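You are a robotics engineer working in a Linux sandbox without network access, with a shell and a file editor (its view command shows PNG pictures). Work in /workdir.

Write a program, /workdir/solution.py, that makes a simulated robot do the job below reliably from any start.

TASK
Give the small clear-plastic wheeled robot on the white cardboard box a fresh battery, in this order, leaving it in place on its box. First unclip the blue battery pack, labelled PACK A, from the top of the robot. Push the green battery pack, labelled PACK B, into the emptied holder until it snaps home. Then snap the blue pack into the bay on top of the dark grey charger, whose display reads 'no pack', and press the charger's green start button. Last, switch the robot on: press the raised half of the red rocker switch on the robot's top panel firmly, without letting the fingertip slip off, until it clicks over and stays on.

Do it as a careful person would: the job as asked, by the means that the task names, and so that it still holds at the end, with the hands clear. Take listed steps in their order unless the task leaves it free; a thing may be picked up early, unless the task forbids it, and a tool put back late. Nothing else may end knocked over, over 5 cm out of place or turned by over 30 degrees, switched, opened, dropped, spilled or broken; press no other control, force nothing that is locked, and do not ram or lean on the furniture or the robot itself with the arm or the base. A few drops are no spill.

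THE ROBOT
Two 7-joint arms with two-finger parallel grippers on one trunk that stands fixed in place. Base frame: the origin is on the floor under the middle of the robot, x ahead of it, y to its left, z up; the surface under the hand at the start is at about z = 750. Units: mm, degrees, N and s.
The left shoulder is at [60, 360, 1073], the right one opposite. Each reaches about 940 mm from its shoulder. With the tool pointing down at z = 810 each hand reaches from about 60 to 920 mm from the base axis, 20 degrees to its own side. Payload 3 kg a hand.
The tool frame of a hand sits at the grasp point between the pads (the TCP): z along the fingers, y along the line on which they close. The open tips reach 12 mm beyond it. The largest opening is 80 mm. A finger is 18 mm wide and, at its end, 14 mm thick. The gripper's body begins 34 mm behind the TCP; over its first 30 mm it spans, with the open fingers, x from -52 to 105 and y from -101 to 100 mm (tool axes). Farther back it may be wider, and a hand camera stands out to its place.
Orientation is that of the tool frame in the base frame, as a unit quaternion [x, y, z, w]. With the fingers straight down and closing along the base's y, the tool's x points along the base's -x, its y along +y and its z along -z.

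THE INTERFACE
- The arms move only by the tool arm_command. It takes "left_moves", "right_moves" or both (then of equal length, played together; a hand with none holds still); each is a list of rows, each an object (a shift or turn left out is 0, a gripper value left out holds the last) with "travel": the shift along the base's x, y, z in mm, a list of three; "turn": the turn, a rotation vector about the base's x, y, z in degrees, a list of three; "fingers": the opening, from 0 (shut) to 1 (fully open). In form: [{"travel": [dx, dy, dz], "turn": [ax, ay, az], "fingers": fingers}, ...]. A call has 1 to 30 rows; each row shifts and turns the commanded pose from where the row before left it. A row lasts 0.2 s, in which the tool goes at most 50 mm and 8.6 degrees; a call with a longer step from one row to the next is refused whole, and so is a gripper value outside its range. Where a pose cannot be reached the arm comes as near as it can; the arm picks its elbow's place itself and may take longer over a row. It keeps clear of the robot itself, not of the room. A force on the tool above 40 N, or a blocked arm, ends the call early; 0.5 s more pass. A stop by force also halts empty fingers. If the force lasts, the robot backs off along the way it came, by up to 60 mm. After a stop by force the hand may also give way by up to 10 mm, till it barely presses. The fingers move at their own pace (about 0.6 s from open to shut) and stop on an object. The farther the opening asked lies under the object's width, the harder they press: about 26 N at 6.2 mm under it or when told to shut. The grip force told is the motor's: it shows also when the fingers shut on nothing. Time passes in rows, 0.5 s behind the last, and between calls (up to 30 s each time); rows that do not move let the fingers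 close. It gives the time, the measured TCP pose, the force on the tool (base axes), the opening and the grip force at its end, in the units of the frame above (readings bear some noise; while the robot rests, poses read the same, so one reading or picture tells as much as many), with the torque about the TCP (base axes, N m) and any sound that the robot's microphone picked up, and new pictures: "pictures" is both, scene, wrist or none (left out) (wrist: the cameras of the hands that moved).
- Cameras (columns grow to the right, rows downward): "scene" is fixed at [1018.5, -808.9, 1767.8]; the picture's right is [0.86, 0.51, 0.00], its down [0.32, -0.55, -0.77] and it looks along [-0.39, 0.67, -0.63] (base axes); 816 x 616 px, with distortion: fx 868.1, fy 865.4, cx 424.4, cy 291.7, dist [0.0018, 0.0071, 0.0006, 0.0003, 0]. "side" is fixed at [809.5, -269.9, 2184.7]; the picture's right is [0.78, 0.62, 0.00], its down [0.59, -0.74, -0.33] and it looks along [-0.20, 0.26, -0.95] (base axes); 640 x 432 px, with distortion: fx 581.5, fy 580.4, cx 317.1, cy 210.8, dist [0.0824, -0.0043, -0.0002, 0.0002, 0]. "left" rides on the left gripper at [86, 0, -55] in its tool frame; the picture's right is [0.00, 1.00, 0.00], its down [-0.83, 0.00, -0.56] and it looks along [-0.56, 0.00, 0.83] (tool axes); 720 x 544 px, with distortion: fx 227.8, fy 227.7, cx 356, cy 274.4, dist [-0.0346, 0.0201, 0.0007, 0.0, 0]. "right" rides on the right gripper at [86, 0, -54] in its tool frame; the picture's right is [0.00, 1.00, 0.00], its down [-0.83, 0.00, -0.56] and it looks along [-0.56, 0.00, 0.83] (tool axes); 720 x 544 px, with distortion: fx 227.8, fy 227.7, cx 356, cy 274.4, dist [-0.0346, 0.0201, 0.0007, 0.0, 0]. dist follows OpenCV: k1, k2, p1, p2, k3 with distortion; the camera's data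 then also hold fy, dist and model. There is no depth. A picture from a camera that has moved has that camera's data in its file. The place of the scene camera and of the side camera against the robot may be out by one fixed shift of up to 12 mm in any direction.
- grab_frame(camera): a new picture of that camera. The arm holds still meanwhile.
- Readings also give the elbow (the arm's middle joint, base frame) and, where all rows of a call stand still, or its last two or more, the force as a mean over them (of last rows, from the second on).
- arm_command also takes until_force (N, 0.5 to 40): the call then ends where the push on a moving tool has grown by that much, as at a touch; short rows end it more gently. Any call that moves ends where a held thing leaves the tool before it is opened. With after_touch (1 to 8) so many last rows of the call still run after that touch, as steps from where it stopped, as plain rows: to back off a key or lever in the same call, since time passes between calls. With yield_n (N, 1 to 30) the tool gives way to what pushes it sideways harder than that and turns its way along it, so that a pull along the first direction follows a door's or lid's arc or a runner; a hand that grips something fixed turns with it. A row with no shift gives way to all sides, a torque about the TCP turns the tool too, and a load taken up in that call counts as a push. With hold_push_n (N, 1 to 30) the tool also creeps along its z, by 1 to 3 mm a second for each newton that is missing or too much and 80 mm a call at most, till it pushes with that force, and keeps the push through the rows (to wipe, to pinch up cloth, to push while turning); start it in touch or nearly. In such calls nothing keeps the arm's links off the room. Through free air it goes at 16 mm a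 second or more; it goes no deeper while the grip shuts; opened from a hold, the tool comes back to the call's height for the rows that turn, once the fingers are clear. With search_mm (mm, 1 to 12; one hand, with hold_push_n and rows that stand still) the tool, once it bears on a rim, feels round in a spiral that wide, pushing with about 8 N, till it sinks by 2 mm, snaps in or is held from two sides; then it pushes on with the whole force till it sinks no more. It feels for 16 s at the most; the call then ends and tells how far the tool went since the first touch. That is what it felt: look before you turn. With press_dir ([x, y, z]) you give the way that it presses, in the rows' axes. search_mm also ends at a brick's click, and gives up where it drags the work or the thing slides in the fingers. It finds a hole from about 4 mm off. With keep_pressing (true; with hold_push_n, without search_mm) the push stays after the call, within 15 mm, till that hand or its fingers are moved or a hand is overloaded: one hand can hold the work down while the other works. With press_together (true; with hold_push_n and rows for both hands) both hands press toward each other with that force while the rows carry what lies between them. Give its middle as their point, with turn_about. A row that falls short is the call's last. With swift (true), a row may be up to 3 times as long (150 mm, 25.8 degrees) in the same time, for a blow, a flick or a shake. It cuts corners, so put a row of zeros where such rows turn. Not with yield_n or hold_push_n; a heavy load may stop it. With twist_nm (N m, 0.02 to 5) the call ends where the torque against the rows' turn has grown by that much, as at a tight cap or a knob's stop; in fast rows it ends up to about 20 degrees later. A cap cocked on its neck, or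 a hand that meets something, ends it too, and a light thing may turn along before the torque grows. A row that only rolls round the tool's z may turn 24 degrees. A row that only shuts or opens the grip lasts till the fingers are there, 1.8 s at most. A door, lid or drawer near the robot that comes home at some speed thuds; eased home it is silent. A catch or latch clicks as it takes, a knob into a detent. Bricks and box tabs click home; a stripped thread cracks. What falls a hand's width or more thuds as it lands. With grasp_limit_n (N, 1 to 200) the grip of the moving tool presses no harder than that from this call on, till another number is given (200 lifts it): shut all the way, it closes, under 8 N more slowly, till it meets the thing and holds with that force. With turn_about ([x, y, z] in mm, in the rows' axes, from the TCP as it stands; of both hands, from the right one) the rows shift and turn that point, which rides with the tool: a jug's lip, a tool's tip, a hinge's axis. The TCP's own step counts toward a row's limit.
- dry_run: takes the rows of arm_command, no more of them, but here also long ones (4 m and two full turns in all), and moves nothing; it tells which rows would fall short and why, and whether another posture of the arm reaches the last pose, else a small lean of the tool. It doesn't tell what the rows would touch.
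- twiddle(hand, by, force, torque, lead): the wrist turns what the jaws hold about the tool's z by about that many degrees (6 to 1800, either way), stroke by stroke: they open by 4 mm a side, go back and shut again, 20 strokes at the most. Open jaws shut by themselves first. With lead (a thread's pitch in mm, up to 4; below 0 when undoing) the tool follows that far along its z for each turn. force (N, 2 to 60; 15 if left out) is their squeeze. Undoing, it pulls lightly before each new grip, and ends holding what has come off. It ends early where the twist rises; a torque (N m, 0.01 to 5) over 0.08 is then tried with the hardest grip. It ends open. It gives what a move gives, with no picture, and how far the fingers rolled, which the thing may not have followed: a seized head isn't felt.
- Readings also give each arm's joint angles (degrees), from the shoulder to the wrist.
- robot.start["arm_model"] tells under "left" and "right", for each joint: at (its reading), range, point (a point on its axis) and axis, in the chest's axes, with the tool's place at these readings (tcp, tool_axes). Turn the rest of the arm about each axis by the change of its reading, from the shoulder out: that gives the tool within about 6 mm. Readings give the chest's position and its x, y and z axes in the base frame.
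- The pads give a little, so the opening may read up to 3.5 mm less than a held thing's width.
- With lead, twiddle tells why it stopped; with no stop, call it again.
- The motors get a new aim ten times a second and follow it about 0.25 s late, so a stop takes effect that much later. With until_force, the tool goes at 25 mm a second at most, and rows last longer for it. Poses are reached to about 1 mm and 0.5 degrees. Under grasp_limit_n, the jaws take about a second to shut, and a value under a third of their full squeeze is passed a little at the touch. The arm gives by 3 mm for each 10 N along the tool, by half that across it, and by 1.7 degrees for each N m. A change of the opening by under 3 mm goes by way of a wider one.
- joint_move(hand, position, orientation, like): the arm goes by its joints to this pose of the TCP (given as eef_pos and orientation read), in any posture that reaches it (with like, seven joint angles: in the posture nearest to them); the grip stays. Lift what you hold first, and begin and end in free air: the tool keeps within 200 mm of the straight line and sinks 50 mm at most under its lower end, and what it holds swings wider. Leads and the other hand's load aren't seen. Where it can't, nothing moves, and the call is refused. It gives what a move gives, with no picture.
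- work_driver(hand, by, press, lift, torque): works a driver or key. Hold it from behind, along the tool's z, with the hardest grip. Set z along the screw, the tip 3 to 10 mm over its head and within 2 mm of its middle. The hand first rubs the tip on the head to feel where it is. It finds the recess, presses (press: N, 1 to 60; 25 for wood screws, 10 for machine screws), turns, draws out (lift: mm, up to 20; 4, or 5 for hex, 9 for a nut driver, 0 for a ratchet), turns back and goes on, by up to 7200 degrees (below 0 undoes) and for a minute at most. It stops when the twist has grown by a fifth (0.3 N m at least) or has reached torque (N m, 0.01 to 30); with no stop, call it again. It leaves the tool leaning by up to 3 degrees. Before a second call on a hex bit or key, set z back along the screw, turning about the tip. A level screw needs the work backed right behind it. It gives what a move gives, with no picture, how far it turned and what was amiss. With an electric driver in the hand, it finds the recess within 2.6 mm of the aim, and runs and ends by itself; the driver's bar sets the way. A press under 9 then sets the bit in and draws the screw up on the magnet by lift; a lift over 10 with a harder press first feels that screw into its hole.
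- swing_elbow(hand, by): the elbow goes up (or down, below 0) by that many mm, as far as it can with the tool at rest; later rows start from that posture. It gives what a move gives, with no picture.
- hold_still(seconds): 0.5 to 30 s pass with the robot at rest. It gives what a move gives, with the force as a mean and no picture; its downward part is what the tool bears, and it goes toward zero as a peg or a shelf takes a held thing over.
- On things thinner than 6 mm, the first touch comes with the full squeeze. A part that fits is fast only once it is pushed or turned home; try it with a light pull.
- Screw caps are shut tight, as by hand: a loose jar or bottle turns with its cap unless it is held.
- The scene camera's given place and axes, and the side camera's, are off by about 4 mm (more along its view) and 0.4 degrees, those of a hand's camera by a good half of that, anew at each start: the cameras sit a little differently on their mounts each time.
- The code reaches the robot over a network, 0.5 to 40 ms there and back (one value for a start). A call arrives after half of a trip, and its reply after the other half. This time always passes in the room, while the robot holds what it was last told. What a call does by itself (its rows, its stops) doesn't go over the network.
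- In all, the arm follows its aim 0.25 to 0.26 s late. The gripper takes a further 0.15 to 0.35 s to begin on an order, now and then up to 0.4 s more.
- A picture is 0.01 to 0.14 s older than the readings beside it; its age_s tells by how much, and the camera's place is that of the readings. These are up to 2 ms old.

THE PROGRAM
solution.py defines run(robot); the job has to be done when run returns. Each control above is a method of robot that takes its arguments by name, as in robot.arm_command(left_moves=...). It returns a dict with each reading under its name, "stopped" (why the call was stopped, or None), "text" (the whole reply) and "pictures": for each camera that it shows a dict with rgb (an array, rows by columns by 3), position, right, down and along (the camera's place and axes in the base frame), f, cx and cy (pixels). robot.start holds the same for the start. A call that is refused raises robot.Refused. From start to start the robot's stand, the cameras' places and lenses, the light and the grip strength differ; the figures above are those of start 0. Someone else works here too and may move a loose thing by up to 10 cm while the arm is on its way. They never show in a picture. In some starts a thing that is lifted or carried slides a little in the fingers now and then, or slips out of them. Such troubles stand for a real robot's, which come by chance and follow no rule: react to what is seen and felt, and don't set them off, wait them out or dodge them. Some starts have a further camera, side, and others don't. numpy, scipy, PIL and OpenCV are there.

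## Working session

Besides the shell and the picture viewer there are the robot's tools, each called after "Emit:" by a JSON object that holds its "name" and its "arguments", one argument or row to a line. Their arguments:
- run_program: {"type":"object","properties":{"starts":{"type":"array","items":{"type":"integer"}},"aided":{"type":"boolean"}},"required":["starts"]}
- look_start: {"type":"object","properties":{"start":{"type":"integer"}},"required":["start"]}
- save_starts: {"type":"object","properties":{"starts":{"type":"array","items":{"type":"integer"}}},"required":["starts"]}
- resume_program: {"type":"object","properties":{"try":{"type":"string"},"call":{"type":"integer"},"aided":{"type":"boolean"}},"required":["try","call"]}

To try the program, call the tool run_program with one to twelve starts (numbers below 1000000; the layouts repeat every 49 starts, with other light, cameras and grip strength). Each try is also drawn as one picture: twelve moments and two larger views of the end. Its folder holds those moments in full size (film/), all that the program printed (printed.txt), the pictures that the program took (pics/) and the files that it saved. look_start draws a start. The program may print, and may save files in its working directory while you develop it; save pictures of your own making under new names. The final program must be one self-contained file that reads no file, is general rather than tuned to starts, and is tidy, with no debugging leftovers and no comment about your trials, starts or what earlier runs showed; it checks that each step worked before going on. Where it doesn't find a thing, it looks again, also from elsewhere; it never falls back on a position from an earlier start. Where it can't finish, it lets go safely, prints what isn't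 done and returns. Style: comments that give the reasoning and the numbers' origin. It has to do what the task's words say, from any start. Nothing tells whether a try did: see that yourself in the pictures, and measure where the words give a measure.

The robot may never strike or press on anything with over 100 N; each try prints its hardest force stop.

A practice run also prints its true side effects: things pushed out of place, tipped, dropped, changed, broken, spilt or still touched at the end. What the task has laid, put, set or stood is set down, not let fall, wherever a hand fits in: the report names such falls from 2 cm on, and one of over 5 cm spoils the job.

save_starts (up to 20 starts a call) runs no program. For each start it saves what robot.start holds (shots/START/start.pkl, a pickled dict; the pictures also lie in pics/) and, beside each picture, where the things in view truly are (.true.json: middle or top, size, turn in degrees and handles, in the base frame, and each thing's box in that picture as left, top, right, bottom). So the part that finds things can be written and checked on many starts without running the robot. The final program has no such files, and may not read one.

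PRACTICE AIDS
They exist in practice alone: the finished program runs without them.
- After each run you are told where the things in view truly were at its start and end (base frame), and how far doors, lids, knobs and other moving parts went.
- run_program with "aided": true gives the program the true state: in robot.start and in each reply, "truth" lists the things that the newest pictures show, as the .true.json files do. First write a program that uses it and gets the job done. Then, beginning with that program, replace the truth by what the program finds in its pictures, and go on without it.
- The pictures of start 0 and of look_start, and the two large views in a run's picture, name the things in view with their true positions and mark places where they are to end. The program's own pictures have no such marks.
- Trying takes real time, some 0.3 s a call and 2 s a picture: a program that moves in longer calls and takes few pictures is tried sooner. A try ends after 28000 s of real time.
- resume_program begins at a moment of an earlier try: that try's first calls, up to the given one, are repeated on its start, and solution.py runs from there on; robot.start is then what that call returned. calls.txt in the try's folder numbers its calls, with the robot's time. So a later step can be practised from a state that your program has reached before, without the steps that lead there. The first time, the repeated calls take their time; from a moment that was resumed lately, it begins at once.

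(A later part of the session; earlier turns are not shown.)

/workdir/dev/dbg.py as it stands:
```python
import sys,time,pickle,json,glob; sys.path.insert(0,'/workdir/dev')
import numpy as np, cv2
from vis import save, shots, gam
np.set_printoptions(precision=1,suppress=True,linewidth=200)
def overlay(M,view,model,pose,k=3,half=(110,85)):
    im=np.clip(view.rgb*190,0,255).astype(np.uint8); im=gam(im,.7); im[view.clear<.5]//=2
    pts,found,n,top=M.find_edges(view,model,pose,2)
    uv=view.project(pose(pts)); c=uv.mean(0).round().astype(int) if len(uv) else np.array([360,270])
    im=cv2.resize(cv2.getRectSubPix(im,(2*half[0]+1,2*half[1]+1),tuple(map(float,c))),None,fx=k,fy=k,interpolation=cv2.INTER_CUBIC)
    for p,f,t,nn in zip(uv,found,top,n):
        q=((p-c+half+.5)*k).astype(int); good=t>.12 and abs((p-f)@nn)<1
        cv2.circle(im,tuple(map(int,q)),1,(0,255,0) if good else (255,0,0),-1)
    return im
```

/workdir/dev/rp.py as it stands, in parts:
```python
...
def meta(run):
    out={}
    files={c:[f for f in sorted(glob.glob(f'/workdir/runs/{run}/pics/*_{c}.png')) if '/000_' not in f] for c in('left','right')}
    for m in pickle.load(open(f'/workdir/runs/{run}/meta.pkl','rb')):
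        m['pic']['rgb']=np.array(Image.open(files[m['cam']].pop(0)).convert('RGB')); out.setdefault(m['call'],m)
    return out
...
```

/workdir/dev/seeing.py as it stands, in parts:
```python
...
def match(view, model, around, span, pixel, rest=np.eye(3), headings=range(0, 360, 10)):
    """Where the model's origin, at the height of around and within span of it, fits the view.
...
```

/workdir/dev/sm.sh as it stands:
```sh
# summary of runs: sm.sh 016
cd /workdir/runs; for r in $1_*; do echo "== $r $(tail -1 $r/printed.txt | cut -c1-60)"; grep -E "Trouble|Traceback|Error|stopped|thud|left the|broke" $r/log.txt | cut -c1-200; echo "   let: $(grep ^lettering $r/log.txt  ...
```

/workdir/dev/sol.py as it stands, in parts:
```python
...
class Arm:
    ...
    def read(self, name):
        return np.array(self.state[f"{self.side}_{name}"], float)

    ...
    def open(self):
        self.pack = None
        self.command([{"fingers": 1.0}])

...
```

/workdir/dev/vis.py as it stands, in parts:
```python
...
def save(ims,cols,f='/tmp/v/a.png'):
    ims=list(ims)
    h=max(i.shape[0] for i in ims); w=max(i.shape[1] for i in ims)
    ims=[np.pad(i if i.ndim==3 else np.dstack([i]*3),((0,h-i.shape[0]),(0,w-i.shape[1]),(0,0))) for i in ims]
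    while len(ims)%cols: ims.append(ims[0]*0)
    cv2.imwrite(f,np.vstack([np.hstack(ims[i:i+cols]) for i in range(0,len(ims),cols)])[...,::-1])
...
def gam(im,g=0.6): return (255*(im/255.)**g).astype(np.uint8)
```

Emit:
{"name": "run_program", "arguments": {
  "starts": [2001,13002,24003,35004,46005,157006,268007,379008,480009,591010]
}}

```text
start 2001: the program ran to its end; ended at 225 s after 141 calls; force stops 0; side effects: none; picture: runs/034_start2001/film.png
truly, at the start (base frame, mm): wheeled chassis middle [831.0, 288.0, 857.0], turned -90.0 degrees; pack charger middle [613.0, -200.0, 774.0], turned -90.0 degrees; charger start button middle [583.0, -239.0, 785.0], slid to -0.0 (shut 0.0, open 2.0); chassis power switch middle [808.0, 316.0, 924.0], turned to -12.0 degrees (shut -12.0, open 12.0); roller button middle [804.0, 296.0, 922.0], slid to -0.0 (shut 0.0, open 2.0); orange ball middle [575.0, 280.0, 785.0], turned -90.0 degrees; kick button middle [804.0, 276.0, 922.0], slid to -0.0 (shut 0.0, open 2.0); speed dial middle [807.0, 250.0, 928.0], turned to 0.0 degrees (shut 0.0, open 270.0); parts dish middle [575.0, 280.0, 767.0], turned -90.0 degrees; zero button middle [836.0, 312.0, 922.0], slid to -0.0 (shut 0.0, open 2.0); wooden gear middle [758.0, 331.0, 837.0], turned to 0.0 degrees (shut 0.0, open 360.0); blue spare wheel middle [560.0, 415.0, 758.0], turned -90.0 degrees
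truly, at the end (base frame, mm): wheeled chassis middle [832.0, 287.0, 857.0], turned -90.0 degrees; pack charger middle [612.0, -200.0, 774.0], turned -90.0 degrees; charger start button middle [583.0, -239.0, 785.0], slid to -0.0 (shut 0.0, open 2.0); chassis power switch middle [809.0, 316.0, 924.0], turned to 12.0 degrees (shut -12.0, open 12.0); blue spare wheel middle [560.0, 415.0, 758.0], turned -90.0 degrees; board on its block middle [560.0, -390.0, 757.0], turned -90.0 degrees; orange ball middle [575.0, 280.0, 785.0], turned -90.0 degrees; soldering iron middle [652.0, -530.0, 791.0], turned 0.0 degrees; white spare wheel middle [585.0, 490.0, 758.0], turned -90.0 degrees; motor lead middle [541.0, -293.0, 751.0], turned -65.0 degrees; parts dish middle [575.0, 280.0, 767.0], turned -90.0 degrees; pack charger plug middle [740.0, -360.0, 835.0], turned -90.0 degrees; roller button middle [805.0, 296.0, 922.0], slid to -0.0 (shut 0.0, open 2.0); soldering switch middle [580.0, -698.0, 829.0], turned to -12.0 degrees (shut -12.0, open 12.0); wooden gear middle [759.0, 331.0, 838.0], turned to 0.0 degrees (shut 0.0, open 360.0); battery pack middle [637.0, -200.0, 800.0], turned -90.0 degrees
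truly, parts that move: charger start button slides from 0 (shut) to 2 (open) mm: -0 at the start, -0 to 2 on the way, -0 at the end; chassis power switch turns from -12 (shut) to 12 (open) degrees: -12 at the start, -12 to 12 on the way, 12 at the end; roller button slides from 0 (shut) to 2 (open) mm: -0 at the start, -0 to -0 on the way, -0 at the end; kick button slides from 0 (shut) to 2 (open) mm: -0 at the start, -0 to -0 on the way, -0 at the end; speed dial turns from 0 (shut) to 270 (open) degrees: 0 at the start, 0 to 0 on the way, 0 at the end; zero button slides from 0 (shut) to 2 (open) mm: -0 at the start, -0 to -0 on the way, -0 at the end; wooden gear turns from 0 (shut) to 360 (open) degrees: 0 at the start, 0 to 0 on the way, 0 at the end; soldering switch turns from -12 (shut) to 12 (open) degrees: -12 at the start, -12 to -12 on the way, -12 at the end
Done: pack B is in the robot, pack A is charging and the robot is on.

start 13002: the program ran to its end; ended at 231 s after 149 calls; force stops 0; side effects: none; picture: runs/034_start13002/film.png
truly, at the start (base frame, mm): wheeled chassis middle [881.0, 288.0, 857.0], turned -90.0 degrees; pack charger middle [663.0, -200.0, 774.0], turned -90.0 degrees; charger start button middle [633.0, -239.0, 785.0], slid to -0.0 (shut 0.0, open 2.0); chassis power switch middle [858.0, 316.0, 924.0], turned to -12.0 degrees (shut -12.0, open 12.0)
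truly, at the end (base frame, mm): wheeled chassis middle [882.0, 288.0, 857.0], turned -90.0 degrees; pack charger middle [662.0, -200.0, 774.0], turned -90.0 degrees; charger start button middle [632.0, -239.0, 785.0], slid to -0.0 (shut 0.0, open 2.0); chassis power switch middle [859.0, 316.0, 924.0], turned to 12.0 degrees (shut -12.0, open 12.0); blue spare wheel middle [610.0, 415.0, 758.0], turned -90.0 degrees; board on its block middle [610.0, -390.0, 757.0], turned -90.0 degrees; orange ball middle [625.0, 280.0, 785.0], turned -90.0 degrees; white spare wheel middle [635.0, 490.0, 758.0], turned -90.0 degrees; motor lead middle [591.0, -293.0, 751.0], turned -65.0 degrees; soldering iron middle [702.0, -530.0, 791.0], turned 0.0 degrees; parts dish middle [625.0, 280.0, 767.0], turned -90.0 degrees; pack charger plug middle [790.0, -360.0, 835.0], turned -90.0 degrees; soldering switch middle [630.0, -698.0, 829.0], turned to -12.0 degrees (shut -12.0, open 12.0)
truly, parts that move: charger start button slides from 0 (shut) to 2 (open) mm: -0 at the start, -0 to 2 on the way, -0 at the end; chassis power switch turns from -12 (shut) to 12 (open) degrees: -12 at the start, -12 to 12 on the way, 12 at the end; soldering switch turns from -12 (shut) to 12 (open) degrees: -12 at the start, -12 to -12 on the way, -12 at the end; speed dial turns from 0 (shut) to 270 (open) degrees: 0 at the start, 0 to 0 on the way, 0 at the end; kick button slides from 0 (shut) to 2 (open) mm: -0 at the start, -0 to -0 on the way, -0 at the end; roller button slides from 0 (shut) to 2 (open) mm: -0 at the start, -0 to -0 on the way, -0 at the end; zero button slides from 0 (shut) to 2 (open) mm: -0 at the start, -0 to -0 on the way, -0 at the end; dribbler roller turns from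 0 (shut) to 360 (open) degrees: -0 at the start, -0 to -0 on the way, -0 at the end
Done: pack B is in the robot, pack A is charging and the robot is on.

start 24003: the program ran to its end; ended at 242 s after 152 calls; force stops 0; side effects: none; picture: runs/034_start24003/film.png
truly, at the start (base frame, mm): wheeled chassis middle [831.0, 288.0, 857.0], turned -90.0 degrees; pack charger middle [612.0, -200.0, 774.0], turned -90.0 degrees; charger start button middle [583.0, -239.0, 785.0], slid to -0.0 (shut 0.0, open 2.0); chassis power switch middle [808.0, 316.0, 924.0], turned to -12.0 degrees (shut -12.0, open 12.0); orange ball middle [575.0, 280.0, 785.0], turned -90.0 degrees; roller button middle [804.0, 296.0, 922.0], slid to -0.0 (shut 0.0, open 2.0); kick button middle [804.0, 276.0, 922.0], slid to -0.0 (shut 0.0, open 2.0); speed dial middle [807.0, 250.0, 928.0], turned to 0.0 degrees (shut 0.0, open 270.0); pack charger plug middle [740.0, -360.0, 835.0], turned -90.0 degrees; parts dish middle [575.0, 280.0, 767.0], turned -90.0 degrees; blue spare wheel middle [560.0, 415.0, 758.0], turned -90.0 degrees; wooden gear middle [758.0, 331.0, 837.0], turned to 0.0 degrees (shut 0.0, open 360.0); zero button middle [836.0, 312.0, 922.0], slid to -0.0 (shut 0.0, open 2.0); wheel brush middle [570.0, 175.0, 767.0], turned -10.0 degrees
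truly, at the end (base frame, mm): wheeled chassis middle [832.0, 287.0, 857.0], turned -90.0 degrees; pack charger middle [611.0, -201.0, 774.0], turned -90.0 degrees; charger start button middle [582.0, -240.0, 785.0], slid to -0.0 (shut 0.0, open 2.0); chassis power switch middle [809.0, 316.0, 924.0], turned to 12.0 degrees (shut -12.0, open 12.0); blue spare wheel middle [560.0, 415.0, 758.0], turned -90.0 degrees; board on its block middle [560.0, -390.0, 757.0], turned -90.0 degrees; orange ball middle [575.0, 280.0, 785.0], turned -90.0 degrees; soldering iron middle [651.0, -530.0, 791.0], turned 0.0 degrees; white spare wheel middle [585.0, 490.0, 758.0], turned -90.0 degrees; motor lead middle [541.0, -293.0, 751.0], turned -65.0 degrees; parts dish middle [575.0, 280.0, 767.0], turned -90.0 degrees; pack charger plug middle [740.0, -360.0, 835.0], turned -90.0 degrees; roller button middle [805.0, 296.0, 922.0], slid to -0.0 (shut 0.0, open 2.0); soldering switch middle [580.0, -698.0, 829.0], turned to -12.0 degrees (shut -12.0, open 12.0); battery pack middle [636.0, -201.0, 800.0], turned -90.0 degrees; wooden gear middle [758.0, 331.0, 837.0], turned to 0.0 degrees (shut 0.0, open 360.0)
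truly, parts that move: charger start button slides from 0 (shut) to 2 (open) mm: -0 at the start, -0 to 2 on the way, -0 at the end; chassis power switch turns from -12 (shut) to 12 (open) degrees: -12 at the start, -12 to 12 on the way, 12 at the end; roller button slides from 0 (shut) to 2 (open) mm: -0 at the start, -0 to -0 on the way, -0 at the end; kick button slides from 0 (shut) to 2 (open) mm: -0 at the start, -0 to -0 on the way, -0 at the end; speed dial turns from 0 (shut) to 270 (open) degrees: 0 at the start, 0 to 0 on the way, 0 at the end; wooden gear turns from 0 (shut) to 360 (open) degrees: 0 at the start, 0 to 0 on the way, 0 at the end; zero button slides from 0 (shut) to 2 (open) mm: -0 at the start, -0 to -0 on the way, -0 at the end; soldering switch turns from -12 (shut) to 12 (open) degrees: -12 at the start, -12 to -12 on the way, -12 at the end
Trouble: the charger's display does not show charging.
Done: pack B is in the robot, pack A is charging and the robot is on.

start 35004: the program ran to its end; ended at 223 s after 141 calls; force stops 0; side effects: none; picture: runs/034_start35004/film.png
truly, at the start (base frame, mm): wheeled chassis middle [831.0, 338.0, 857.0], turned -90.0 degrees; pack charger middle [612.0, -150.0, 774.0], turned -90.0 degrees; charger start button middle [583.0, -189.0, 785.0], slid to -0.0 (shut 0.0, open 2.0); chassis power switch middle [808.0, 366.0, 924.0], turned to -12.0 degrees (shut -12.0, open 12.0)
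truly, at the end (base frame, mm): wheeled chassis middle [832.0, 338.0, 857.0], turned -90.0 degrees; pack charger middle [612.0, -150.0, 774.0], turned -90.0 degrees; charger start button middle [583.0, -189.0, 785.0], slid to -0.0 (shut 0.0, open 2.0); chassis power switch middle [809.0, 366.0, 924.0], turned to 12.0 degrees (shut -12.0, open 12.0); orange ball middle [575.0, 330.0, 785.0], turned -90.0 degrees; soldering iron middle [651.0, -480.0, 791.0], turned 0.0 degrees; blue spare wheel middle [560.0, 465.0, 758.0], turned -90.0 degrees; parts dish middle [575.0, 330.0, 767.0], turned -90.0 degrees; board on its block middle [560.0, -340.0, 757.0], turned -90.0 degrees; soldering switch middle [580.0, -648.0, 829.0], turned to -12.0 degrees (shut -12.0, open 12.0); white spare wheel middle [585.0, 540.0, 758.0], turned -90.0 degrees; roller button middle [805.0, 346.0, 922.0], slid to -0.0 (shut 0.0, open 2.0); wheel brush middle [570.0, 225.0, 767.0], turned -10.0 degrees; pack charger plug middle [740.0, -310.0, 835.0], turned -90.0 degrees; kick button middle [805.0, 326.0, 922.0], slid to -0.0 (shut 0.0, open 2.0); motor lead middle [541.0, -243.0, 751.0], turned -65.0 degrees
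truly, parts that move: charger start button slides from 0 (shut) to 2 (open) mm: -0 at the start, -0 to 2 on the way, -0 at the end; chassis power switch turns from -12 (shut) to 12 (open) degrees: -12 at the start, -12 to 12 on the way, 12 at the end; soldering switch turns from -12 (shut) to 12 (open) degrees: -12 at the start, -12 to -12 on the way, -12 at the end; heat dial turns from 0 (shut) to 270 (open) degrees: 135 at the start, 135 to 135 on the way, 135 at the end; speed dial turns from 0 (shut) to 270 (open) degrees: 0 at the start, 0 to 0 on the way, 0 at the end; kick button slides from 0 (shut) to 2 (open) mm: -0 at the start, -0 to -0 on the way, -0 at the end; roller button slides from 0 (shut) to 2 (open) mm: -0 at the start, -0 to -0 on the way, -0 at the end; zero button slides from 0 (shut) to 2 (open) mm: -0 at the start, -0 to -0 on the way, -0 at the end
Done: pack B is in the robot, pack A is charging and the robot is on.

start 46005: the program ran to its end; ended at 224 s after 143 calls; force stops 0; side effects: none; picture: runs/034_start46005/film.png
truly, at the start (base frame, mm): wheeled chassis middle [831.0, 288.0, 857.0], turned -90.0 degrees; pack charger middle [612.0, -200.0, 774.0], turned -90.0 degrees; charger start button middle [583.0, -239.0, 785.0], slid to -0.0 (shut 0.0, open 2.0); chassis power switch middle [808.0, 316.0, 924.0], turned to -12.0 degrees (shut -12.0, open 12.0); roller button middle [804.0, 296.0, 922.0], slid to -0.0 (shut 0.0, open 2.0); kick button middle [804.0, 276.0, 922.0], slid to -0.0 (shut 0.0, open 2.0); speed dial middle [807.0, 250.0, 928.0], turned to 0.0 degrees (shut 0.0, open 270.0)
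truly, at the end (base frame, mm): wheeled chassis middle [832.0, 288.0, 857.0], turned -90.0 degrees; pack charger middle [612.0, -200.0, 774.0], turned -90.0 degrees; charger start button middle [582.0, -239.0, 785.0], slid to -0.0 (shut 0.0, open 2.0); chassis power switch middle [809.0, 316.0, 924.0], turned to 12.0 degrees (shut -12.0, open 12.0); blue spare wheel middle [560.0, 415.0, 758.0], turned -90.0 degrees; board on its block middle [560.0, -390.0, 757.0], turned -90.0 degrees; orange ball middle [575.0, 280.0, 785.0], turned -90.0 degrees; soldering iron middle [651.0, -530.0, 791.0], turned 0.0 degrees; white spare wheel middle [585.0, 490.0, 758.0], turned -90.0 degrees; motor lead middle [541.0, -293.0, 751.0], turned -65.0 degrees; parts dish middle [575.0, 280.0, 767.0], turned -90.0 degrees; pack charger plug middle [740.0, -360.0, 835.0], turned -90.0 degrees; roller button middle [805.0, 296.0, 922.0], slid to -0.0 (shut 0.0, open 2.0); battery pack middle [637.0, -200.0, 800.0], turned -90.0 degrees; soldering switch middle [580.0, -698.0, 829.0], turned to -12.0 degrees (shut -12.0, open 12.0); pack charger cord middle [678.0, -405.0, 756.0]
truly, parts that move: charger start button slides from 0 (shut) to 2 (open) mm: -0 at the start, -0 to 2 on the way, -0 at the end; chassis power switch turns from -12 (shut) to 12 (open) degrees: -12 at the start, -12 to 12 on the way, 12 at the end; roller button slides from 0 (shut) to 2 (open) mm: -0 at the start, -0 to -0 on the way, -0 at the end; kick button slides from 0 (shut) to 2 (open) mm: -0 at the start, -0 to -0 on the way, -0 at the end; speed dial turns from 0 (shut) to 270 (open) degrees: 0 at the start, 0 to 0 on the way, 0 at the end; soldering switch turns from -12 (shut) to 12 (open) degrees: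 -12 at the start, -12 to -12 on the way, -12 at the end; zero button slides from 0 (shut) to 2 (open) mm: -0 at the start, -0 to -0 on the way, -0 at the end; dribbler roller turns from 0 (shut) to 360 (open) degrees: -0 at the start, -0 to -0 on the way, 0 at the end
Done: pack B is in the robot, pack A is charging and the robot is on.

start 157006: the program ran to its end; ended at 231 s after 149 calls; force stops 0; side effects: none; picture: runs/034_start157006/film.png
truly, at the start (base frame, mm): wheeled chassis middle [781.0, 288.0, 857.0], turned -90.0 degrees; pack charger middle [562.0, -200.0, 774.0], turned -90.0 degrees; charger start button middle [533.0, -239.0, 785.0], slid to -0.0 (shut 0.0, open 2.0); chassis power switch middle [758.0, 316.0, 924.0], turned to -12.0 degrees (shut -12.0, open 12.0); pack charger plug middle [690.0, -360.0, 835.0], turned -90.0 degrees
truly, at the end (base frame, mm): wheeled chassis middle [782.0, 288.0, 857.0], turned -90.0 degrees; pack charger middle [562.0, -200.0, 774.0], turned -90.0 degrees; charger start button middle [532.0, -239.0, 785.0], slid to -0.0 (shut 0.0, open 2.0); chassis power switch middle [759.0, 316.0, 924.0], turned to 12.0 degrees (shut -12.0, open 12.0); blue spare wheel middle [510.0, 415.0, 758.0], turned -90.0 degrees; orange ball middle [525.0, 280.0, 785.0], turned -90.0 degrees; board on its block middle [510.0, -390.0, 757.0], turned -90.0 degrees; soldering iron middle [601.0, -530.0, 791.0], turned 0.0 degrees; pack charger plug middle [690.0, -360.0, 835.0], turned -90.0 degrees; white spare wheel middle [535.0, 490.0, 758.0], turned -90.0 degrees; roller button middle [755.0, 296.0, 922.0], slid to -0.0 (shut 0.0, open 2.0); motor lead middle [491.0, -293.0, 751.0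], turned -65.0 degrees; parts dish middle [525.0, 280.0, 767.0], turned -90.0 degrees; kick button middle [755.0, 276.0, 922.0], slid to -0.0 (shut 0.0, open 2.0); wooden gear middle [709.0, 331.0, 837.0], turned to 0.0 degrees (shut 0.0, open 360.0); speed dial middle [758.0, 250.0, 928.0], turned to 0.0 degrees (shut 0.0, open 270.0)
truly, parts that move: charger start button slides from 0 (shut) to 2 (open) mm: -0 at the start, -0 to 2 on the way, -0 at the end; chassis power switch turns from -12 (shut) to 12 (open) degrees: -12 at the start, -12 to 12 on the way, 12 at the end; soldering switch turns from -12 (shut) to 12 (open) degrees: -12 at the start, -12 to -12 on the way, -12 at the end; heat dial turns from 0 (shut) to 270 (open) degrees: 135 at the start, 135 to 135 on the way, 135 at the end; speed dial turns from 0 (shut) to 270 (open) degrees: 0 at the start, 0 to 0 on the way, 0 at the end; kick button slides from 0 (shut) to 2 (open) mm: -0 at the start, -0 to -0 on the way, -0 at the end; roller button slides from 0 (shut) to 2 (open) mm: -0 at the start, -0 to -0 on the way, -0 at the end; zero button slides from 0 (shut) to 2 (open) mm: -0 at the start, -0 to -0 on the way, -0 at the end
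Done: pack B is in the robot, pack A is charging and the robot is on.

start 268007: the program ran to its end; ended at 235 s after 156 calls; force stops 0; side effects: none; picture: runs/034_start268007/film.png
truly, at the start (base frame, mm): wheeled chassis middle [881.0, 238.0, 857.0], turned -90.0 degrees; pack charger middle [663.0, -250.0, 774.0], turned -90.0 degrees; charger start button middle [633.0, -289.0, 785.0], slid to -0.0 (shut 0.0, open 2.0); chassis power switch middle [858.0, 266.0, 924.0], turned to -12.0 degrees (shut -12.0, open 12.0); speed dial middle [857.0, 200.0, 928.0], turned to 0.0 degrees (shut 0.0, open 270.0); roller button middle [854.0, 246.0, 922.0], slid to -0.0 (shut 0.0, open 2.0)
truly, at the end (base frame, mm): wheeled chassis middle [882.0, 239.0, 857.0], turned -90.0 degrees; pack charger middle [662.0, -250.0, 774.0], turned -90.0 degrees; charger start button middle [632.0, -289.0, 785.0], slid to -0.0 (shut 0.0, open 2.0); chassis power switch middle [859.0, 267.0, 924.0], turned to 12.0 degrees (shut -12.0, open 12.0); board on its block middle [610.0, -440.0, 757.0], turned -90.0 degrees; blue spare wheel middle [610.0, 365.0, 758.0], turned -90.0 degrees; motor lead middle [591.0, -343.0, 751.0], turned -65.0 degrees; white spare wheel middle [635.0, 440.0, 758.0], turned -90.0 degrees; orange ball middle [625.0, 230.0, 785.0], turned -90.0 degrees; battery pack middle [686.0, -250.0, 800.0], turned -90.0 degrees; soldering iron middle [702.0, -580.0, 791.0], turned 0.0 degrees; pack charger plug middle [790.0, -410.0, 835.0], turned -90.0 degrees; parts dish middle [625.0, 230.0, 767.0], turned -90.0 degrees
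truly, parts that move: charger start button slides from 0 (shut) to 2 (open) mm: -0 at the start, -0 to 2 on the way, -0 at the end; chassis power switch turns from -12 (shut) to 12 (open) degrees: -12 at the start, -12 to 12 on the way, 12 at the end; speed dial turns from 0 (shut) to 270 (open) degrees: 0 at the start, 0 to 0 on the way, 0 at the end; roller button slides from 0 (shut) to 2 (open) mm: -0 at the start, -0 to -0 on the way, -0 at the end; zero button slides from 0 (shut) to 2 (open) mm: -0 at the start, -0 to -0 on the way, -0 at the end; wooden gear turns from 0 (shut) to 360 (open) degrees: 0 at the start, 0 to 0 on the way, 0 at the end; dribbler roller turns from 0 (shut) to 360 (open) degrees: -0 at the start, -0 to -0 on the way, -0 at the end; kick button slides from 0 (shut) to 2 (open) mm: -0 at the start, -0 to -0 on the way, -0 at the end
Done: pack B is in the robot, pack A is charging and the robot is on.

start 379008: the program ran to its end; ended at 229 s after 153 calls; force stops 0; side effects: none; picture: runs/034_start379008/film.png
truly, at the start (base frame, mm): wheeled chassis middle [831.0, 288.0, 857.0], turned -90.0 degrees; pack charger middle [613.0, -200.0, 774.0], turned -90.0 degrees; charger start button middle [583.0, -239.0, 785.0], slid to -0.0 (shut 0.0, open 2.0); chassis power switch middle [808.0, 316.0, 924.0], turned to -12.0 degrees (shut -12.0, open 12.0); roller button middle [804.0, 296.0, 922.0], slid to -0.0 (shut 0.0, open 2.0); kick button middle [804.0, 276.0, 922.0], slid to -0.0 (shut 0.0, open 2.0); speed dial middle [807.0, 250.0, 928.0], turned to 0.0 degrees (shut 0.0, open 270.0); zero button middle [836.0, 312.0, 922.0], slid to -0.0 (shut 0.0, open 2.0); wooden gear middle [758.0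, 331.0, 837.0], turned to 0.0 degrees (shut 0.0, open 360.0); battery pack middle [874.0, 282.0, 930.0], turned -90.0 degrees; spare battery pack middle [575.0, -65.0, 763.0], turned -66.0 degrees
truly, at the end (base frame, mm): wheeled chassis middle [832.0, 288.0, 857.0], turned -90.0 degrees; pack charger middle [612.0, -200.0, 774.0], turned -90.0 degrees; charger start button middle [583.0, -239.0, 785.0], slid to -0.0 (shut 0.0, open 2.0); chassis power switch middle [809.0, 316.0, 924.0], turned to 12.0 degrees (shut -12.0, open 12.0); blue spare wheel middle [560.0, 415.0, 758.0], turned -90.0 degrees; board on its block middle [560.0, -390.0, 757.0], turned -90.0 degrees; orange ball middle [575.0, 280.0, 785.0], turned -90.0 degrees; soldering iron middle [652.0, -530.0, 791.0], turned 0.0 degrees; white spare wheel middle [585.0, 490.0, 758.0], turned -90.0 degrees; motor lead middle [541.0, -293.0, 751.0], turned -65.0 degrees; parts dish middle [575.0, 280.0, 767.0], turned -90.0 degrees; pack charger plug middle [740.0, -360.0, 835.0], turned -90.0 degrees; roller button middle [805.0, 296.0, 922.0], slid to -0.0 (shut 0.0, open 2.0); wooden gear middle [758.0, 332.0, 837.0], turned to 0.0 degrees (shut 0.0, open 360.0); battery pack middle [637.0, -200.0, 800.0], turned -90.0 degrees; soldering switch middle [580.0, -698.0, 829.0], turned to -12.0 degrees (shut -12.0, open 12.0)
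truly, parts that move: charger start button slides from 0 (shut) to 2 (open) mm: -0 at the start, -0 to 2 on the way, -0 at the end; chassis power switch turns from -12 (shut) to 12 (open) degrees: -12 at the start, -12 to 12 on the way, 12 at the end; roller button slides from 0 (shut) to 2 (open) mm: -0 at the start, -0 to -0 on the way, -0 at the end; kick button slides from 0 (shut) to 2 (open) mm: -0 at the start, -0 to -0 on the way, -0 at the end; speed dial turns from 0 (shut) to 270 (open) degrees: 0 at the start, 0 to 0 on the way, 0 at the end; zero button slides from 0 (shut) to 2 (open) mm: -0 at the start, -0 to -0 on the way, -0 at the end; wooden gear turns from 0 (shut) to 360 (open) degrees: 0 at the start, 0 to 0 on the way, 0 at the end; soldering switch turns from -12 (shut) to 12 (open) degrees: -12 at the start, -12 to -12 on the way, -12 at the end
Done: pack B is in the robot, pack A is charging and the robot is on.

start 480009: the program ran to its end; ended at 231 s after 152 calls; force stops 0; side effects: none; picture: runs/034_start480009/film.png
truly, at the start (base frame, mm): wheeled chassis middle [781.0, 288.0, 857.0], turned -90.0 degrees; pack charger middle [562.0, -200.0, 774.0], turned -90.0 degrees; charger start button middle [533.0, -239.0, 785.0], slid to -0.0 (shut 0.0, open 2.0); chassis power switch middle [758.0, 316.0, 924.0], turned to -12.0 degrees (shut -12.0, open 12.0)
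truly, at the end (base frame, mm): wheeled chassis middle [783.0, 288.0, 857.0], turned -90.0 degrees; pack charger middle [562.0, -200.0, 774.0], turned -90.0 degrees; charger start button middle [532.0, -239.0, 785.0], slid to -0.0 (shut 0.0, open 2.0); chassis power switch middle [760.0, 316.0, 924.0], turned to 12.0 degrees (shut -12.0, open 12.0); blue spare wheel middle [510.0, 415.0, 758.0], turned -90.0 degrees; orange ball middle [525.0, 280.0, 785.0], turned -90.0 degrees; board on its block middle [510.0, -390.0, 757.0], turned -90.0 degrees; soldering iron middle [601.0, -530.0, 791.0], turned 0.0 degrees; pack charger plug middle [690.0, -360.0, 835.0], turned -90.0 degrees; white spare wheel middle [535.0, 490.0, 758.0], turned -90.0 degrees; roller button middle [756.0, 296.0, 922.0], slid to -0.0 (shut 0.0, open 2.0); kick button middle [756.0, 276.0, 922.0], slid to -0.0 (shut 0.0, open 2.0); parts dish middle [525.0, 280.0, 767.0], turned -90.0 degrees; motor lead middle [491.0, -293.0, 751.0], turned -65.0 degrees; speed dial middle [759.0, 250.0, 928.0], turned to 0.0 degrees (shut 0.0, open 270.0); zero button middle [788.0, 312.0, 922.0], slid to -0.0 (shut 0.0, open 2.0)
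truly, parts that move: charger start button slides from 0 (shut) to 2 (open) mm: -0 at the start, -0 to 2 on the way, -0 at the end; chassis power switch turns from -12 (shut) to 12 (open) degrees: -12 at the start, -12 to 12 on the way, 12 at the end; soldering switch turns from -12 (shut) to 12 (open) degrees: -12 at the start, -12 to -12 on the way, -12 at the end; heat dial turns from 0 (shut) to 270 (open) degrees: 135 at the start, 135 to 135 on the way, 135 at the end; speed dial turns from 0 (shut) to 270 (open) degrees: 0 at the start, 0 to 0 on the way, 0 at the end; kick button slides from 0 (shut) to 2 (open) mm: -0 at the start, -0 to -0 on the way, -0 at the end; roller button slides from 0 (shut) to 2 (open) mm: -0 at the start, -0 to -0 on the way, -0 at the end; zero button slides from 0 (shut) to 2 (open) mm: -0 at the start, -0 to -0 on the way, -0 at the end
Done: pack B is in the robot, pack A is charging and the robot is on.

start 591010: the program ran to its end; ended at 245 s after 163 calls; force stops 0; side effects: none; picture: runs/034_start591010/film.png
truly, at the start (base frame, mm): wheeled chassis middle [881.0, 238.0, 857.0], turned -90.0 degrees; pack charger middle [662.0, -250.0, 774.0], turned -90.0 degrees; charger start button middle [633.0, -289.0, 785.0], slid to -0.0 (shut 0.0, open 2.0); chassis power switch middle [858.0, 266.0, 924.0], turned to -12.0 degrees (shut -12.0, open 12.0)
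truly, at the end (base frame, mm): wheeled chassis middle [881.0, 237.0, 857.0], turned -90.0 degrees; pack charger middle [662.0, -250.0, 774.0], turned -90.0 degrees; charger start button middle [632.0, -289.0, 785.0], slid to -0.0 (shut 0.0, open 2.0); chassis power switch middle [858.0, 265.0, 924.0], turned to 12.0 degrees (shut -12.0, open 12.0); blue spare wheel middle [610.0, 365.0, 758.0], turned -90.0 degrees; board on its block middle [610.0, -440.0, 757.0], turned -90.0 degrees; motor lead middle [591.0, -343.0, 751.0], turned -65.0 degrees; white spare wheel middle [635.0, 440.0, 758.0], turned -90.0 degrees; orange ball middle [625.0, 230.0, 785.0], turned -90.0 degrees; battery pack middle [686.0, -250.0, 800.0], turned -90.0 degrees; soldering iron middle [701.0, -580.0, 791.0], turned 0.0 degrees; parts dish middle [625.0, 230.0, 767.0], turned -90.0 degrees; pack charger plug middle [790.0, -410.0, 835.0], turned -90.0 degrees
truly, parts that move: charger start button slides from 0 (shut) to 2 (open) mm: -0 at the start, -0 to 2 on the way, -0 at the end; chassis power switch turns from -12 (shut) to 12 (open) degrees: -12 at the start, -12 to 12 on the way, 12 at the end; speed dial turns from 0 (shut) to 270 (open) degrees: 0 at the start, 0 to 0 on the way, 0 at the end; kick button slides from 0 (shut) to 2 (open) mm: -0 at the start, -0 to -0 on the way, -0 at the end; roller button slides from 0 (shut) to 2 (open) mm: -0 at the start, -0 to -0 on the way, -0 at the end; zero button slides from 0 (shut) to 2 (open) mm: -0 at the start, -0 to -0 on the way, -0 at the end; wooden gear turns from 0 (shut) to 360 (open) degrees: 0 at the start, 0 to 0 on the way, 0 at the end; dribbler roller turns from 0 (shut) to 360 (open) degrees: -0 at the start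, -0 to -0 on the way, -0 at the end
Trouble: the charger's display does not show charging.
Done: pack B is in the robot, pack A is charging and the robot is on.
```

```bash
cd /workdir/dev; sh sm.sh 034 | cut -c1-230 | grep -v '^=='; cat > ends.py <<'E'
# montage of the last right-hand and left-hand pictures of each try of a run
from dbg import *
from PIL import Image
ims=[]
for r in sorted(sum((glob.glob(f'/workdir/runs/{a}_*') for a in sys.argv[1:]),[])):
    pair=[]
    for cam,(y0,y1) in (('right',(175,335)),('left',(175,335))):
        f=sorted(glob.glob(f'{r}/pics/*_{cam}.png'))[-1]
        pair.append(cv2.resize(gam(np.array(Image.open(f).convert('RGB'))[y0:y1,275:445],.75),None,fx=1.45,fy=1.45,interpolation=cv2.INTER_CUBIC))
    im=np.hstack(pair); cv2.putText(im,r.split('start')[1],(3,14),0,.5,(255,255,0),1); ims.append(im)
save(ims,3)
E
python ends.py 034
```

```text
   let: 16.00 12.75 7.25  clicks: 2 takes: 3 surveys: 3 appr: 10 in1: 0 seated: [snap][1.1,-0.8,-0.2] [snap][1.3,-1.5,-1.1] [snap][0.0,-0.3,-0.2] [snap][0.0,-0.2,-0.1]  maxheld: 1.2 0.82
   let: 16.25 13.25 7.75  clicks: 2 takes: 3 surveys: 3 appr: 10 in1: 0 seated: [snap][0.5,-0.4,1.1] [snap][0.6,-0.2,0.3] [snap][0.5,0.2,1.0] [snap][0.3,0.3,0.5]  maxheld: 1.1 0.78
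   let: 16.25 13.75 7.50  clicks: 2 takes: 3 surveys: 3 appr: 10 in1: 0 seated: [snap][1.3,-0.7,0.4] [snap][1.8,-0.5,0.3] [snap][1.2,0.1,0.7] [snap][1.1,-0.2,1.1]  maxheld: 1.1 0.89
Trouble: the charger's display does not show charging.
   let: 16.00 16.00 16.00 12.50 7.25  clicks: 3 takes: 3 surveys: 3 appr: 12 in1: 0 seated: [snap][0.8,-0.1,0.3] [snap][1.2,-0.2,-0.3] [snap][-0.2,-0.4,-0.2] [snap][-0.2,-0.4,0.1]  maxheld: 0.8 0.78
   let: 16.00 13.50 7.25  clicks: 2 takes: 3 surveys: 3 appr: 10 in1: 0 seated: [snap][0.6,0.5,-0.4] [snap][0.4,0.2,-1.1] [snap][0.4,-0.2,0.4] [snap][0.6,-0.2,0.3]  maxheld: 1.3 0.87
   let: 16.00 13.00 7.25  clicks: 2 takes: 3 surveys: 3 appr: 10 in1: 0 seated: [snap][2.0,-0.2,-0.9] [snap][1.7,-0.2,-1.9] [snap][0.7,0.4,0.0] [snap][0.3,0.1,0.2]  maxheld: 1.4 0.80
   let: 16.50 14.00 7.50  clicks: 2 takes: 3 surveys: 3 appr: 10 in1: 0 seated: [snap][0.1,0.1,0.2] [snap][0.5,0.1,0.5] [snap][1.4,-0.3,0.4] [snap][1.1,-0.5,0.6]  maxheld: 1.1 0.90
   let: 16.25 13.00 7.25  clicks: 2 takes: 3 surveys: 3 appr: 10 in1: 0 seated: [snap][0.7,0.2,0.3] [snap][0.9,0.2,-0.0] [snap][0.6,-0.3,0.4] [snap][0.7,-0.4,0.6]  maxheld: 1 0.87
   let: 15.75 13.25 7.75  clicks: 2 takes: 3 surveys: 3 appr: 10 in1: 0 seated: [snap][0.6,-0.4,0.7] [snap][1.2,-0.2,-0.1] [snap][-0.0,0.1,0.1] [snap][-0.1,-0.2,0.2]  maxheld: 1.4 0.95
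Trouble: the charger's display does not show charging.
   let: 16.00 15.75 15.75 13.00 7.25  clicks: 3 takes: 3 surveys: 3 appr: 12 in1: 0 seated: [snap][-0.5,0.2,0.9] [snap][0.2,-0.4,-0.1] [snap][0.3,0.1,0.0] [snap][0.1,-0.1,-0.0]  maxheld: 1.6 0.91
```

View /tmp/v/a.png

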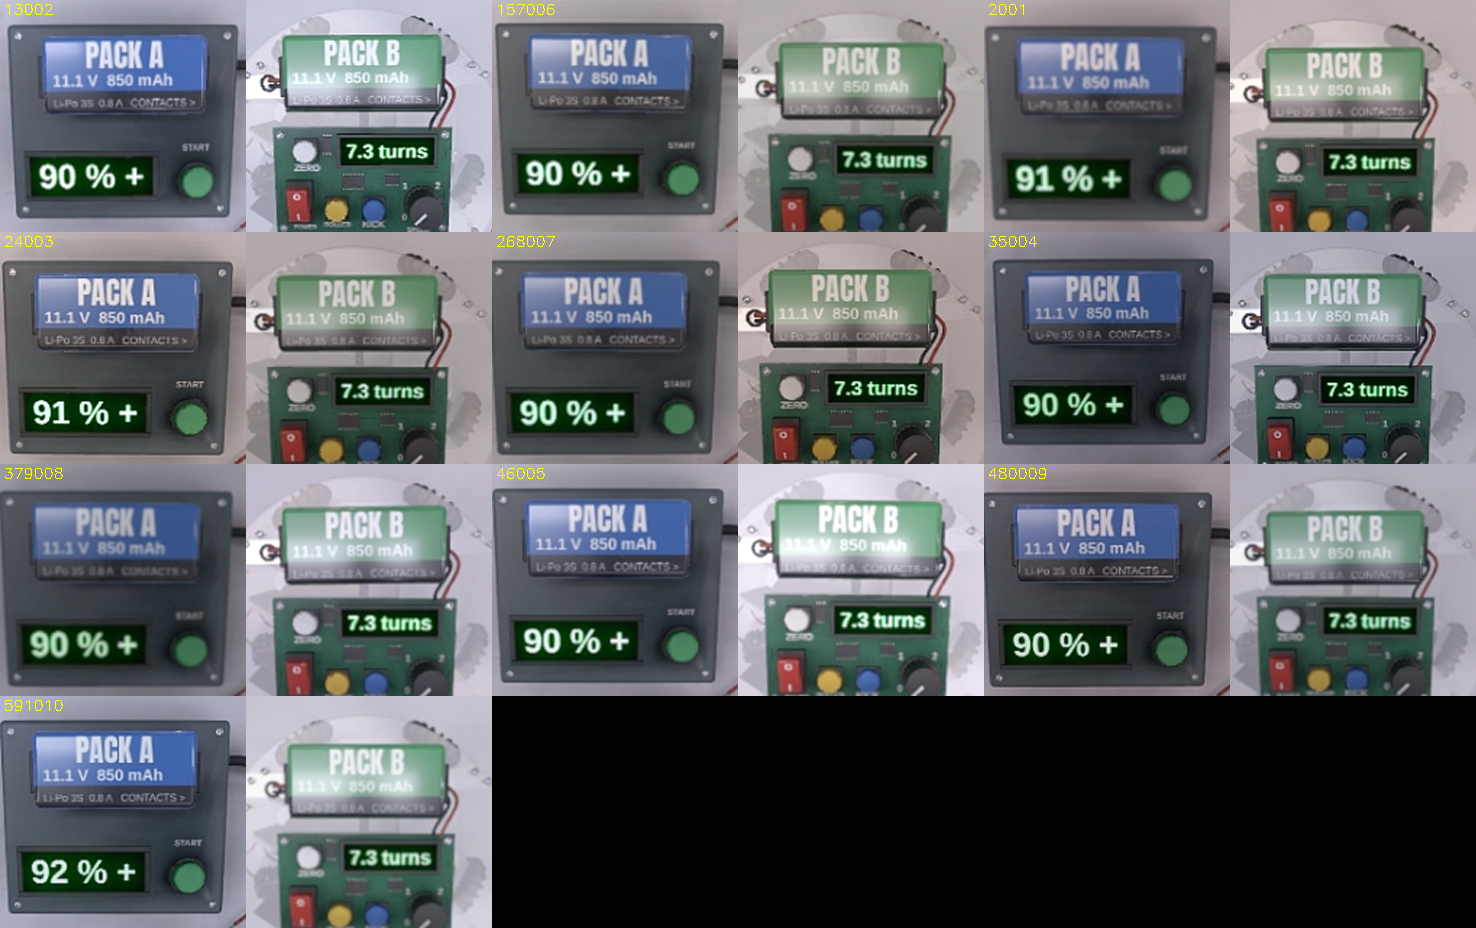

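```bash
cd /workdir/dev; python - <<'E'
from rp import *
import re
ims=[]
for run in ('034_start24003','034_start591010','033_start6','032_start12','029_start47001'):
    S=meta(run); L=open(f'/workdir/runs/{run}/log.txt').read().splitlines(); row=[]
    for l in L:
        m=re.match(r"\s+#(\d+) t([\d.]+) (.*)",l)
        if m:
            if 'pic' in l: call=int(m.group(1))
            if 'click' in l: print(run,l)
        if l.startswith('lettering') and S[call]['cam']=='right':
            print('   ',call,l); row.append(cv2.resize(gam(S[call]['pic']['rgb'][265:335,275:445],.75),None,fx=1.4,fy=1.4))
    ims+=(row+[row[0]*0]*6)[:6]
save(ims,6)
E
sed -n '112,140p' ../runs/034_start24003/calls.txt | tr '\n' ';'
```

```text
    114 lettering 16.00
034_start24003   #122 t187.1 ['heard: click']
    126 lettering 16.00
    127 lettering 16.00
034_start24003   #135 t207.7 ['heard: click']
    139 lettering 12.50
034_start24003   #147 t232.4 ['heard: click']
    123 lettering 16.00
034_start591010   #131 t189.1 ['heard: click']
    135 lettering 15.75
    136 lettering 15.75
034_start591010   #144 t209.5 ['heard: click']
    148 lettering 13.00
034_start591010   #158 t234.9 ['heard: click']
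    132 lettering 16.25
033_start6   #140 t190.8 ['heard: click']
    144 lettering 16.25
    145 lettering 16.25
033_start6   #153 t210.1 ['heard: click']
    157 lettering 13.25
033_start6   #167 t235.1 ['heard: click']
    118 lettering 16.25
032_start12   #123 t177.7 ['heard: click']
    127 lettering 16.25
    128 lettering 16.25
032_start12   #136 t197.1 ['heard: click']
    140 lettering 16.00
    141 lettering 16.25
032_start12   #149 t216.9 ['heard: click']
    153 lettering 13.75
032_start12   #163 t243.1 ['heard: click']
    91 lettering 16.50
029_start47001   #99 t161.8 ['heard: click']
    103 lettering 16.50
    104 lettering 16.50
029_start47001   #112 t182.7 ['heard: click']
    116 lettering 13.50
029_start47001   #126 t208.4 ['heard: click']
112 172.1 s arm_command;113 173.2 s arm_command;114 174.0 s arm_command;115 177.0 s arm_command;116 178.5 s arm_command;117 179.9 s arm_command;118 180.7 s arm_command;119 181.4 s arm_command;120 182.2 s arm_command;121 185.0 s arm_command;122 187.1 s arm_command;123 188.7 s arm_command;124 190.0 s arm_command;125 191.6 s arm_command;126 192.3 s arm_command;127 194.6 s arm_command;128 197.6 s arm_command;129 199.2 s arm_command;130 200.5 s arm_command;131 201.3 s arm_command;132 202.0 s arm_command;133 202.8 s arm_command;134 205.6 s arm_command;135 207.7 s arm_command;136 209.2 s arm_command;137 210.8 s arm_command;138 212.4 s arm_command;139 213.1 s arm_command;140 217.4 s arm_command;
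```

View /tmp/v/a.png

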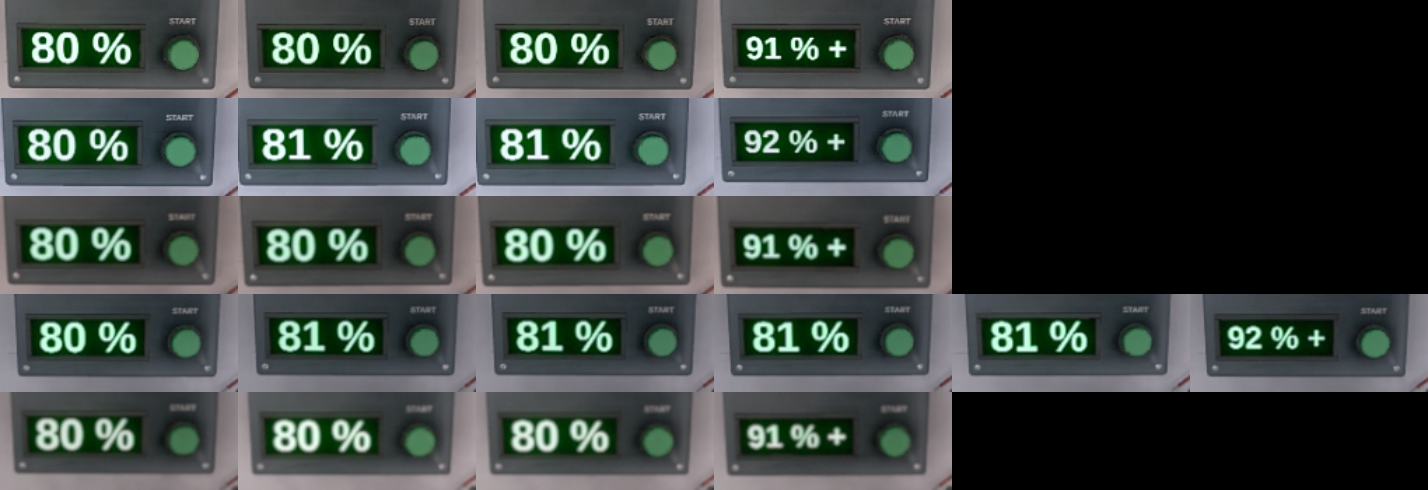

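```bash
cd /workdir/dev; ls -la x*.py; head -60 x1.py; echo ------; head -50 x3.py; echo ------; head -50 x4.py; ls ../runs | cut -d_ -f1 | uniq -c | tr '\n' ' '
```

```text
-rw-r--r-- 1 agent agent 1680 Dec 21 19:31 x1.py
-rw-r--r-- 1 agent agent 2911 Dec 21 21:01 x2.py
-rw-r--r-- 1 agent agent 2161 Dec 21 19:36 x3.py
-rw-r--r-- 1 agent agent  579 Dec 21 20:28 x4.py
def run(robot):
    robot.start.setdefault("arm_model", AM)
    job = Job(robot); a = job.left
    job.park = lambda arm: None
    job.places = {ROBOT: Pose((925, 230.6, 916.8))}
    r1 = lambda v: np.round(v, 1).tolist()
    def state():
        h = job.lettering(a, ROBOT, ROBOT_SCREEN)
        v = a.look(); q, rp = fit(v, ROBOT, job.places[ROBOT]); q, p = fit(v, PACK_B, rp * SEAT, FLAT)
        return h, p, (rp * SEAT).inverse() * p
    h, p, rel = state()
    for dx, dy, firm in %CASES%:
        job.go(a, job.over(p * GRIP)); job.lower(a, p * GRIP, 5.0); a.shut()
        a.pack, a.grip, a.width = PACK_B, a.pose.inverse() * p, 72
        job.state["sounds"] = []
        a.rise(24, step=3.0); a.rise(6)
        for _ in range(2):
            q, job.places[ROBOT] = fit(job.look(a), ROBOT, job.places[ROBOT])
            seat = job.places[ROBOT] * SEAT
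            a.settle((seat * a.grip.inverse()).shifted(30 * Z))
        target = seat.shifted((dx, dy, 0)) * a.grip.inverse()
        a.settle(target.shifted(15 * Z)); p0 = a.pose.at - target.at
        s = a.feel(-18 * Z, force=8.0); p1 = a.pose.at - target.at; s1 = list(job.state["sounds"]); p2 = p1 * 0
        if (firm or not job.snapped()) and p1[2] < 7:
            a.feel(-20 * Z, force=18.0); p2 = a.pose.at - target.at
        if p1[2] >= 7:
            a.rise(10); target = seat * a.grip.inverse(); a.settle(target.shifted(15 * Z)); a.feel(-18 * Z, force=8.0); a.feel(-20 * Z, force=18.0)
        job.release(a, seat)
        h, p, rel = state()
        print((dx, dy, firm), r1(p0[:2]), "S" if s else "-", r1(p1), s1, r1(p2), job.state["sounds"][len(s1):], "lit", h, r1(rel.at[:2]), round(rel.heading, 1))
------
_job_run = run


def run(robot):
    r1 = lambda v: np.round(v, 1).tolist()

    def push_in(self, arm, station):
        beside = Pose((-85, -70, 70)) * GRIP if station is ROBOT else OVER_SEAT
        self.visit(arm, station, beside)
        first = self.places[station]
        g0 = arm.grip
        for h in 30, 15, 7:
            seat = self.places[station] * SEAT
            arm.settle((seat * arm.grip.inverse()).shifted(h * Z))
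            q, p = fit(self.look(arm), station, first)
            note("H", h, q, first.inverse() * p, g0.inverse() * arm.grip)
            if q > 0.6:
                self.places[station] = p
        seat = self.places[station] * SEAT
        note("seat", seat, [(t["name"], t.get("middle")) for t in self.state.get("truth") or []], "pack", arm.pose * arm.grip)
        inside = []
        for dx, dy in [(x, 0) for x in (0, -1, -1.5, -2, -2.5, -3, 1, 1.5, 2, 2.5, 3, 3.5)] + [(0.3, y) for y in (-1, -1.5, -2, 1, 1.5, 2)]:
            t = seat.shifted((dx, dy, 0)) * arm.grip.inverse()
            arm.settle(t.shifted(6 * Z))
            f0 = arm.read("ft_force")
            s = arm.feel(-4.5 * Z, force=2.5, step=0.5)
            rel = (seat.inverse() * arm.pose * arm.grip).at
            note("probe", (dx, dy), "IN " if s else "out", r1(rel), r1(arm.read("ft_force") - f0), self.state["sounds"])
            if self.snapped():
                break
            arm.rise(6 - rel[2])
        q, p = fit(self.look(arm), station, first)
        note("after", q, self.places[station].inverse() * p)
        seat = p * SEAT
        if not self.snapped():
            t = seat.shifted((0.2, 0, 0)) * arm.grip.inverse()
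            arm.settle(t.shifted(6 * Z))
            for k in range(12):
                s = arm.feel(-1.0 * Z, force=30, step=1.0) if False else arm.command([{"travel": [0, 0, -1.0]}])
                note("step", k, r1((seat.inverse() * arm.pose * arm.grip).at), r1(arm.read("ft_force")), self.state["sounds"])
                if arm.read("ft_force")[2] > 16: break
        self.release(arm, seat)

    Job.push_in = push_in
    Job.start_charger = Job.switch_on = lambda self: None
    _job_run(robot)
------
def run(robot):
    job = Job(robot); a = job.left; b = job.right
    job.go(a, Pose((525, -65, 900), hand_axes()))
    def t(arm, at):
        rows = arm.rows(arm.line(Pose(at, hand_axes()), step=150.0, spin=60.0))
        print(arm.side, at, len(rows), robot.dry_run(**{f"{arm.side}_moves": rows})["text"][:700])
    for at in (560, 17, 780), (770, -100, 780), (420, 100, 780), (900, 300, 780):
        t(b, at)
    t(a, (820, -200, 780)); t(a, (300, 100, 780))
    job.park(a)
    for at in (560, 17, 780), (770, -100, 780), (420, 100, 780), (900, 300, 780):
        t(b, at)
      1 003       1 004       1 005       1 006       1 007       4 008       2 009       1 010       1 011       1 012       1 013       8 014       1 015       3 016       1 017       1 018      12 019       6 020       1 021       1 022       8 023       1 024       1 025       3 026       1 027       1 028       6 029       6 030       1 031       8 032       6 033      10 034 
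```

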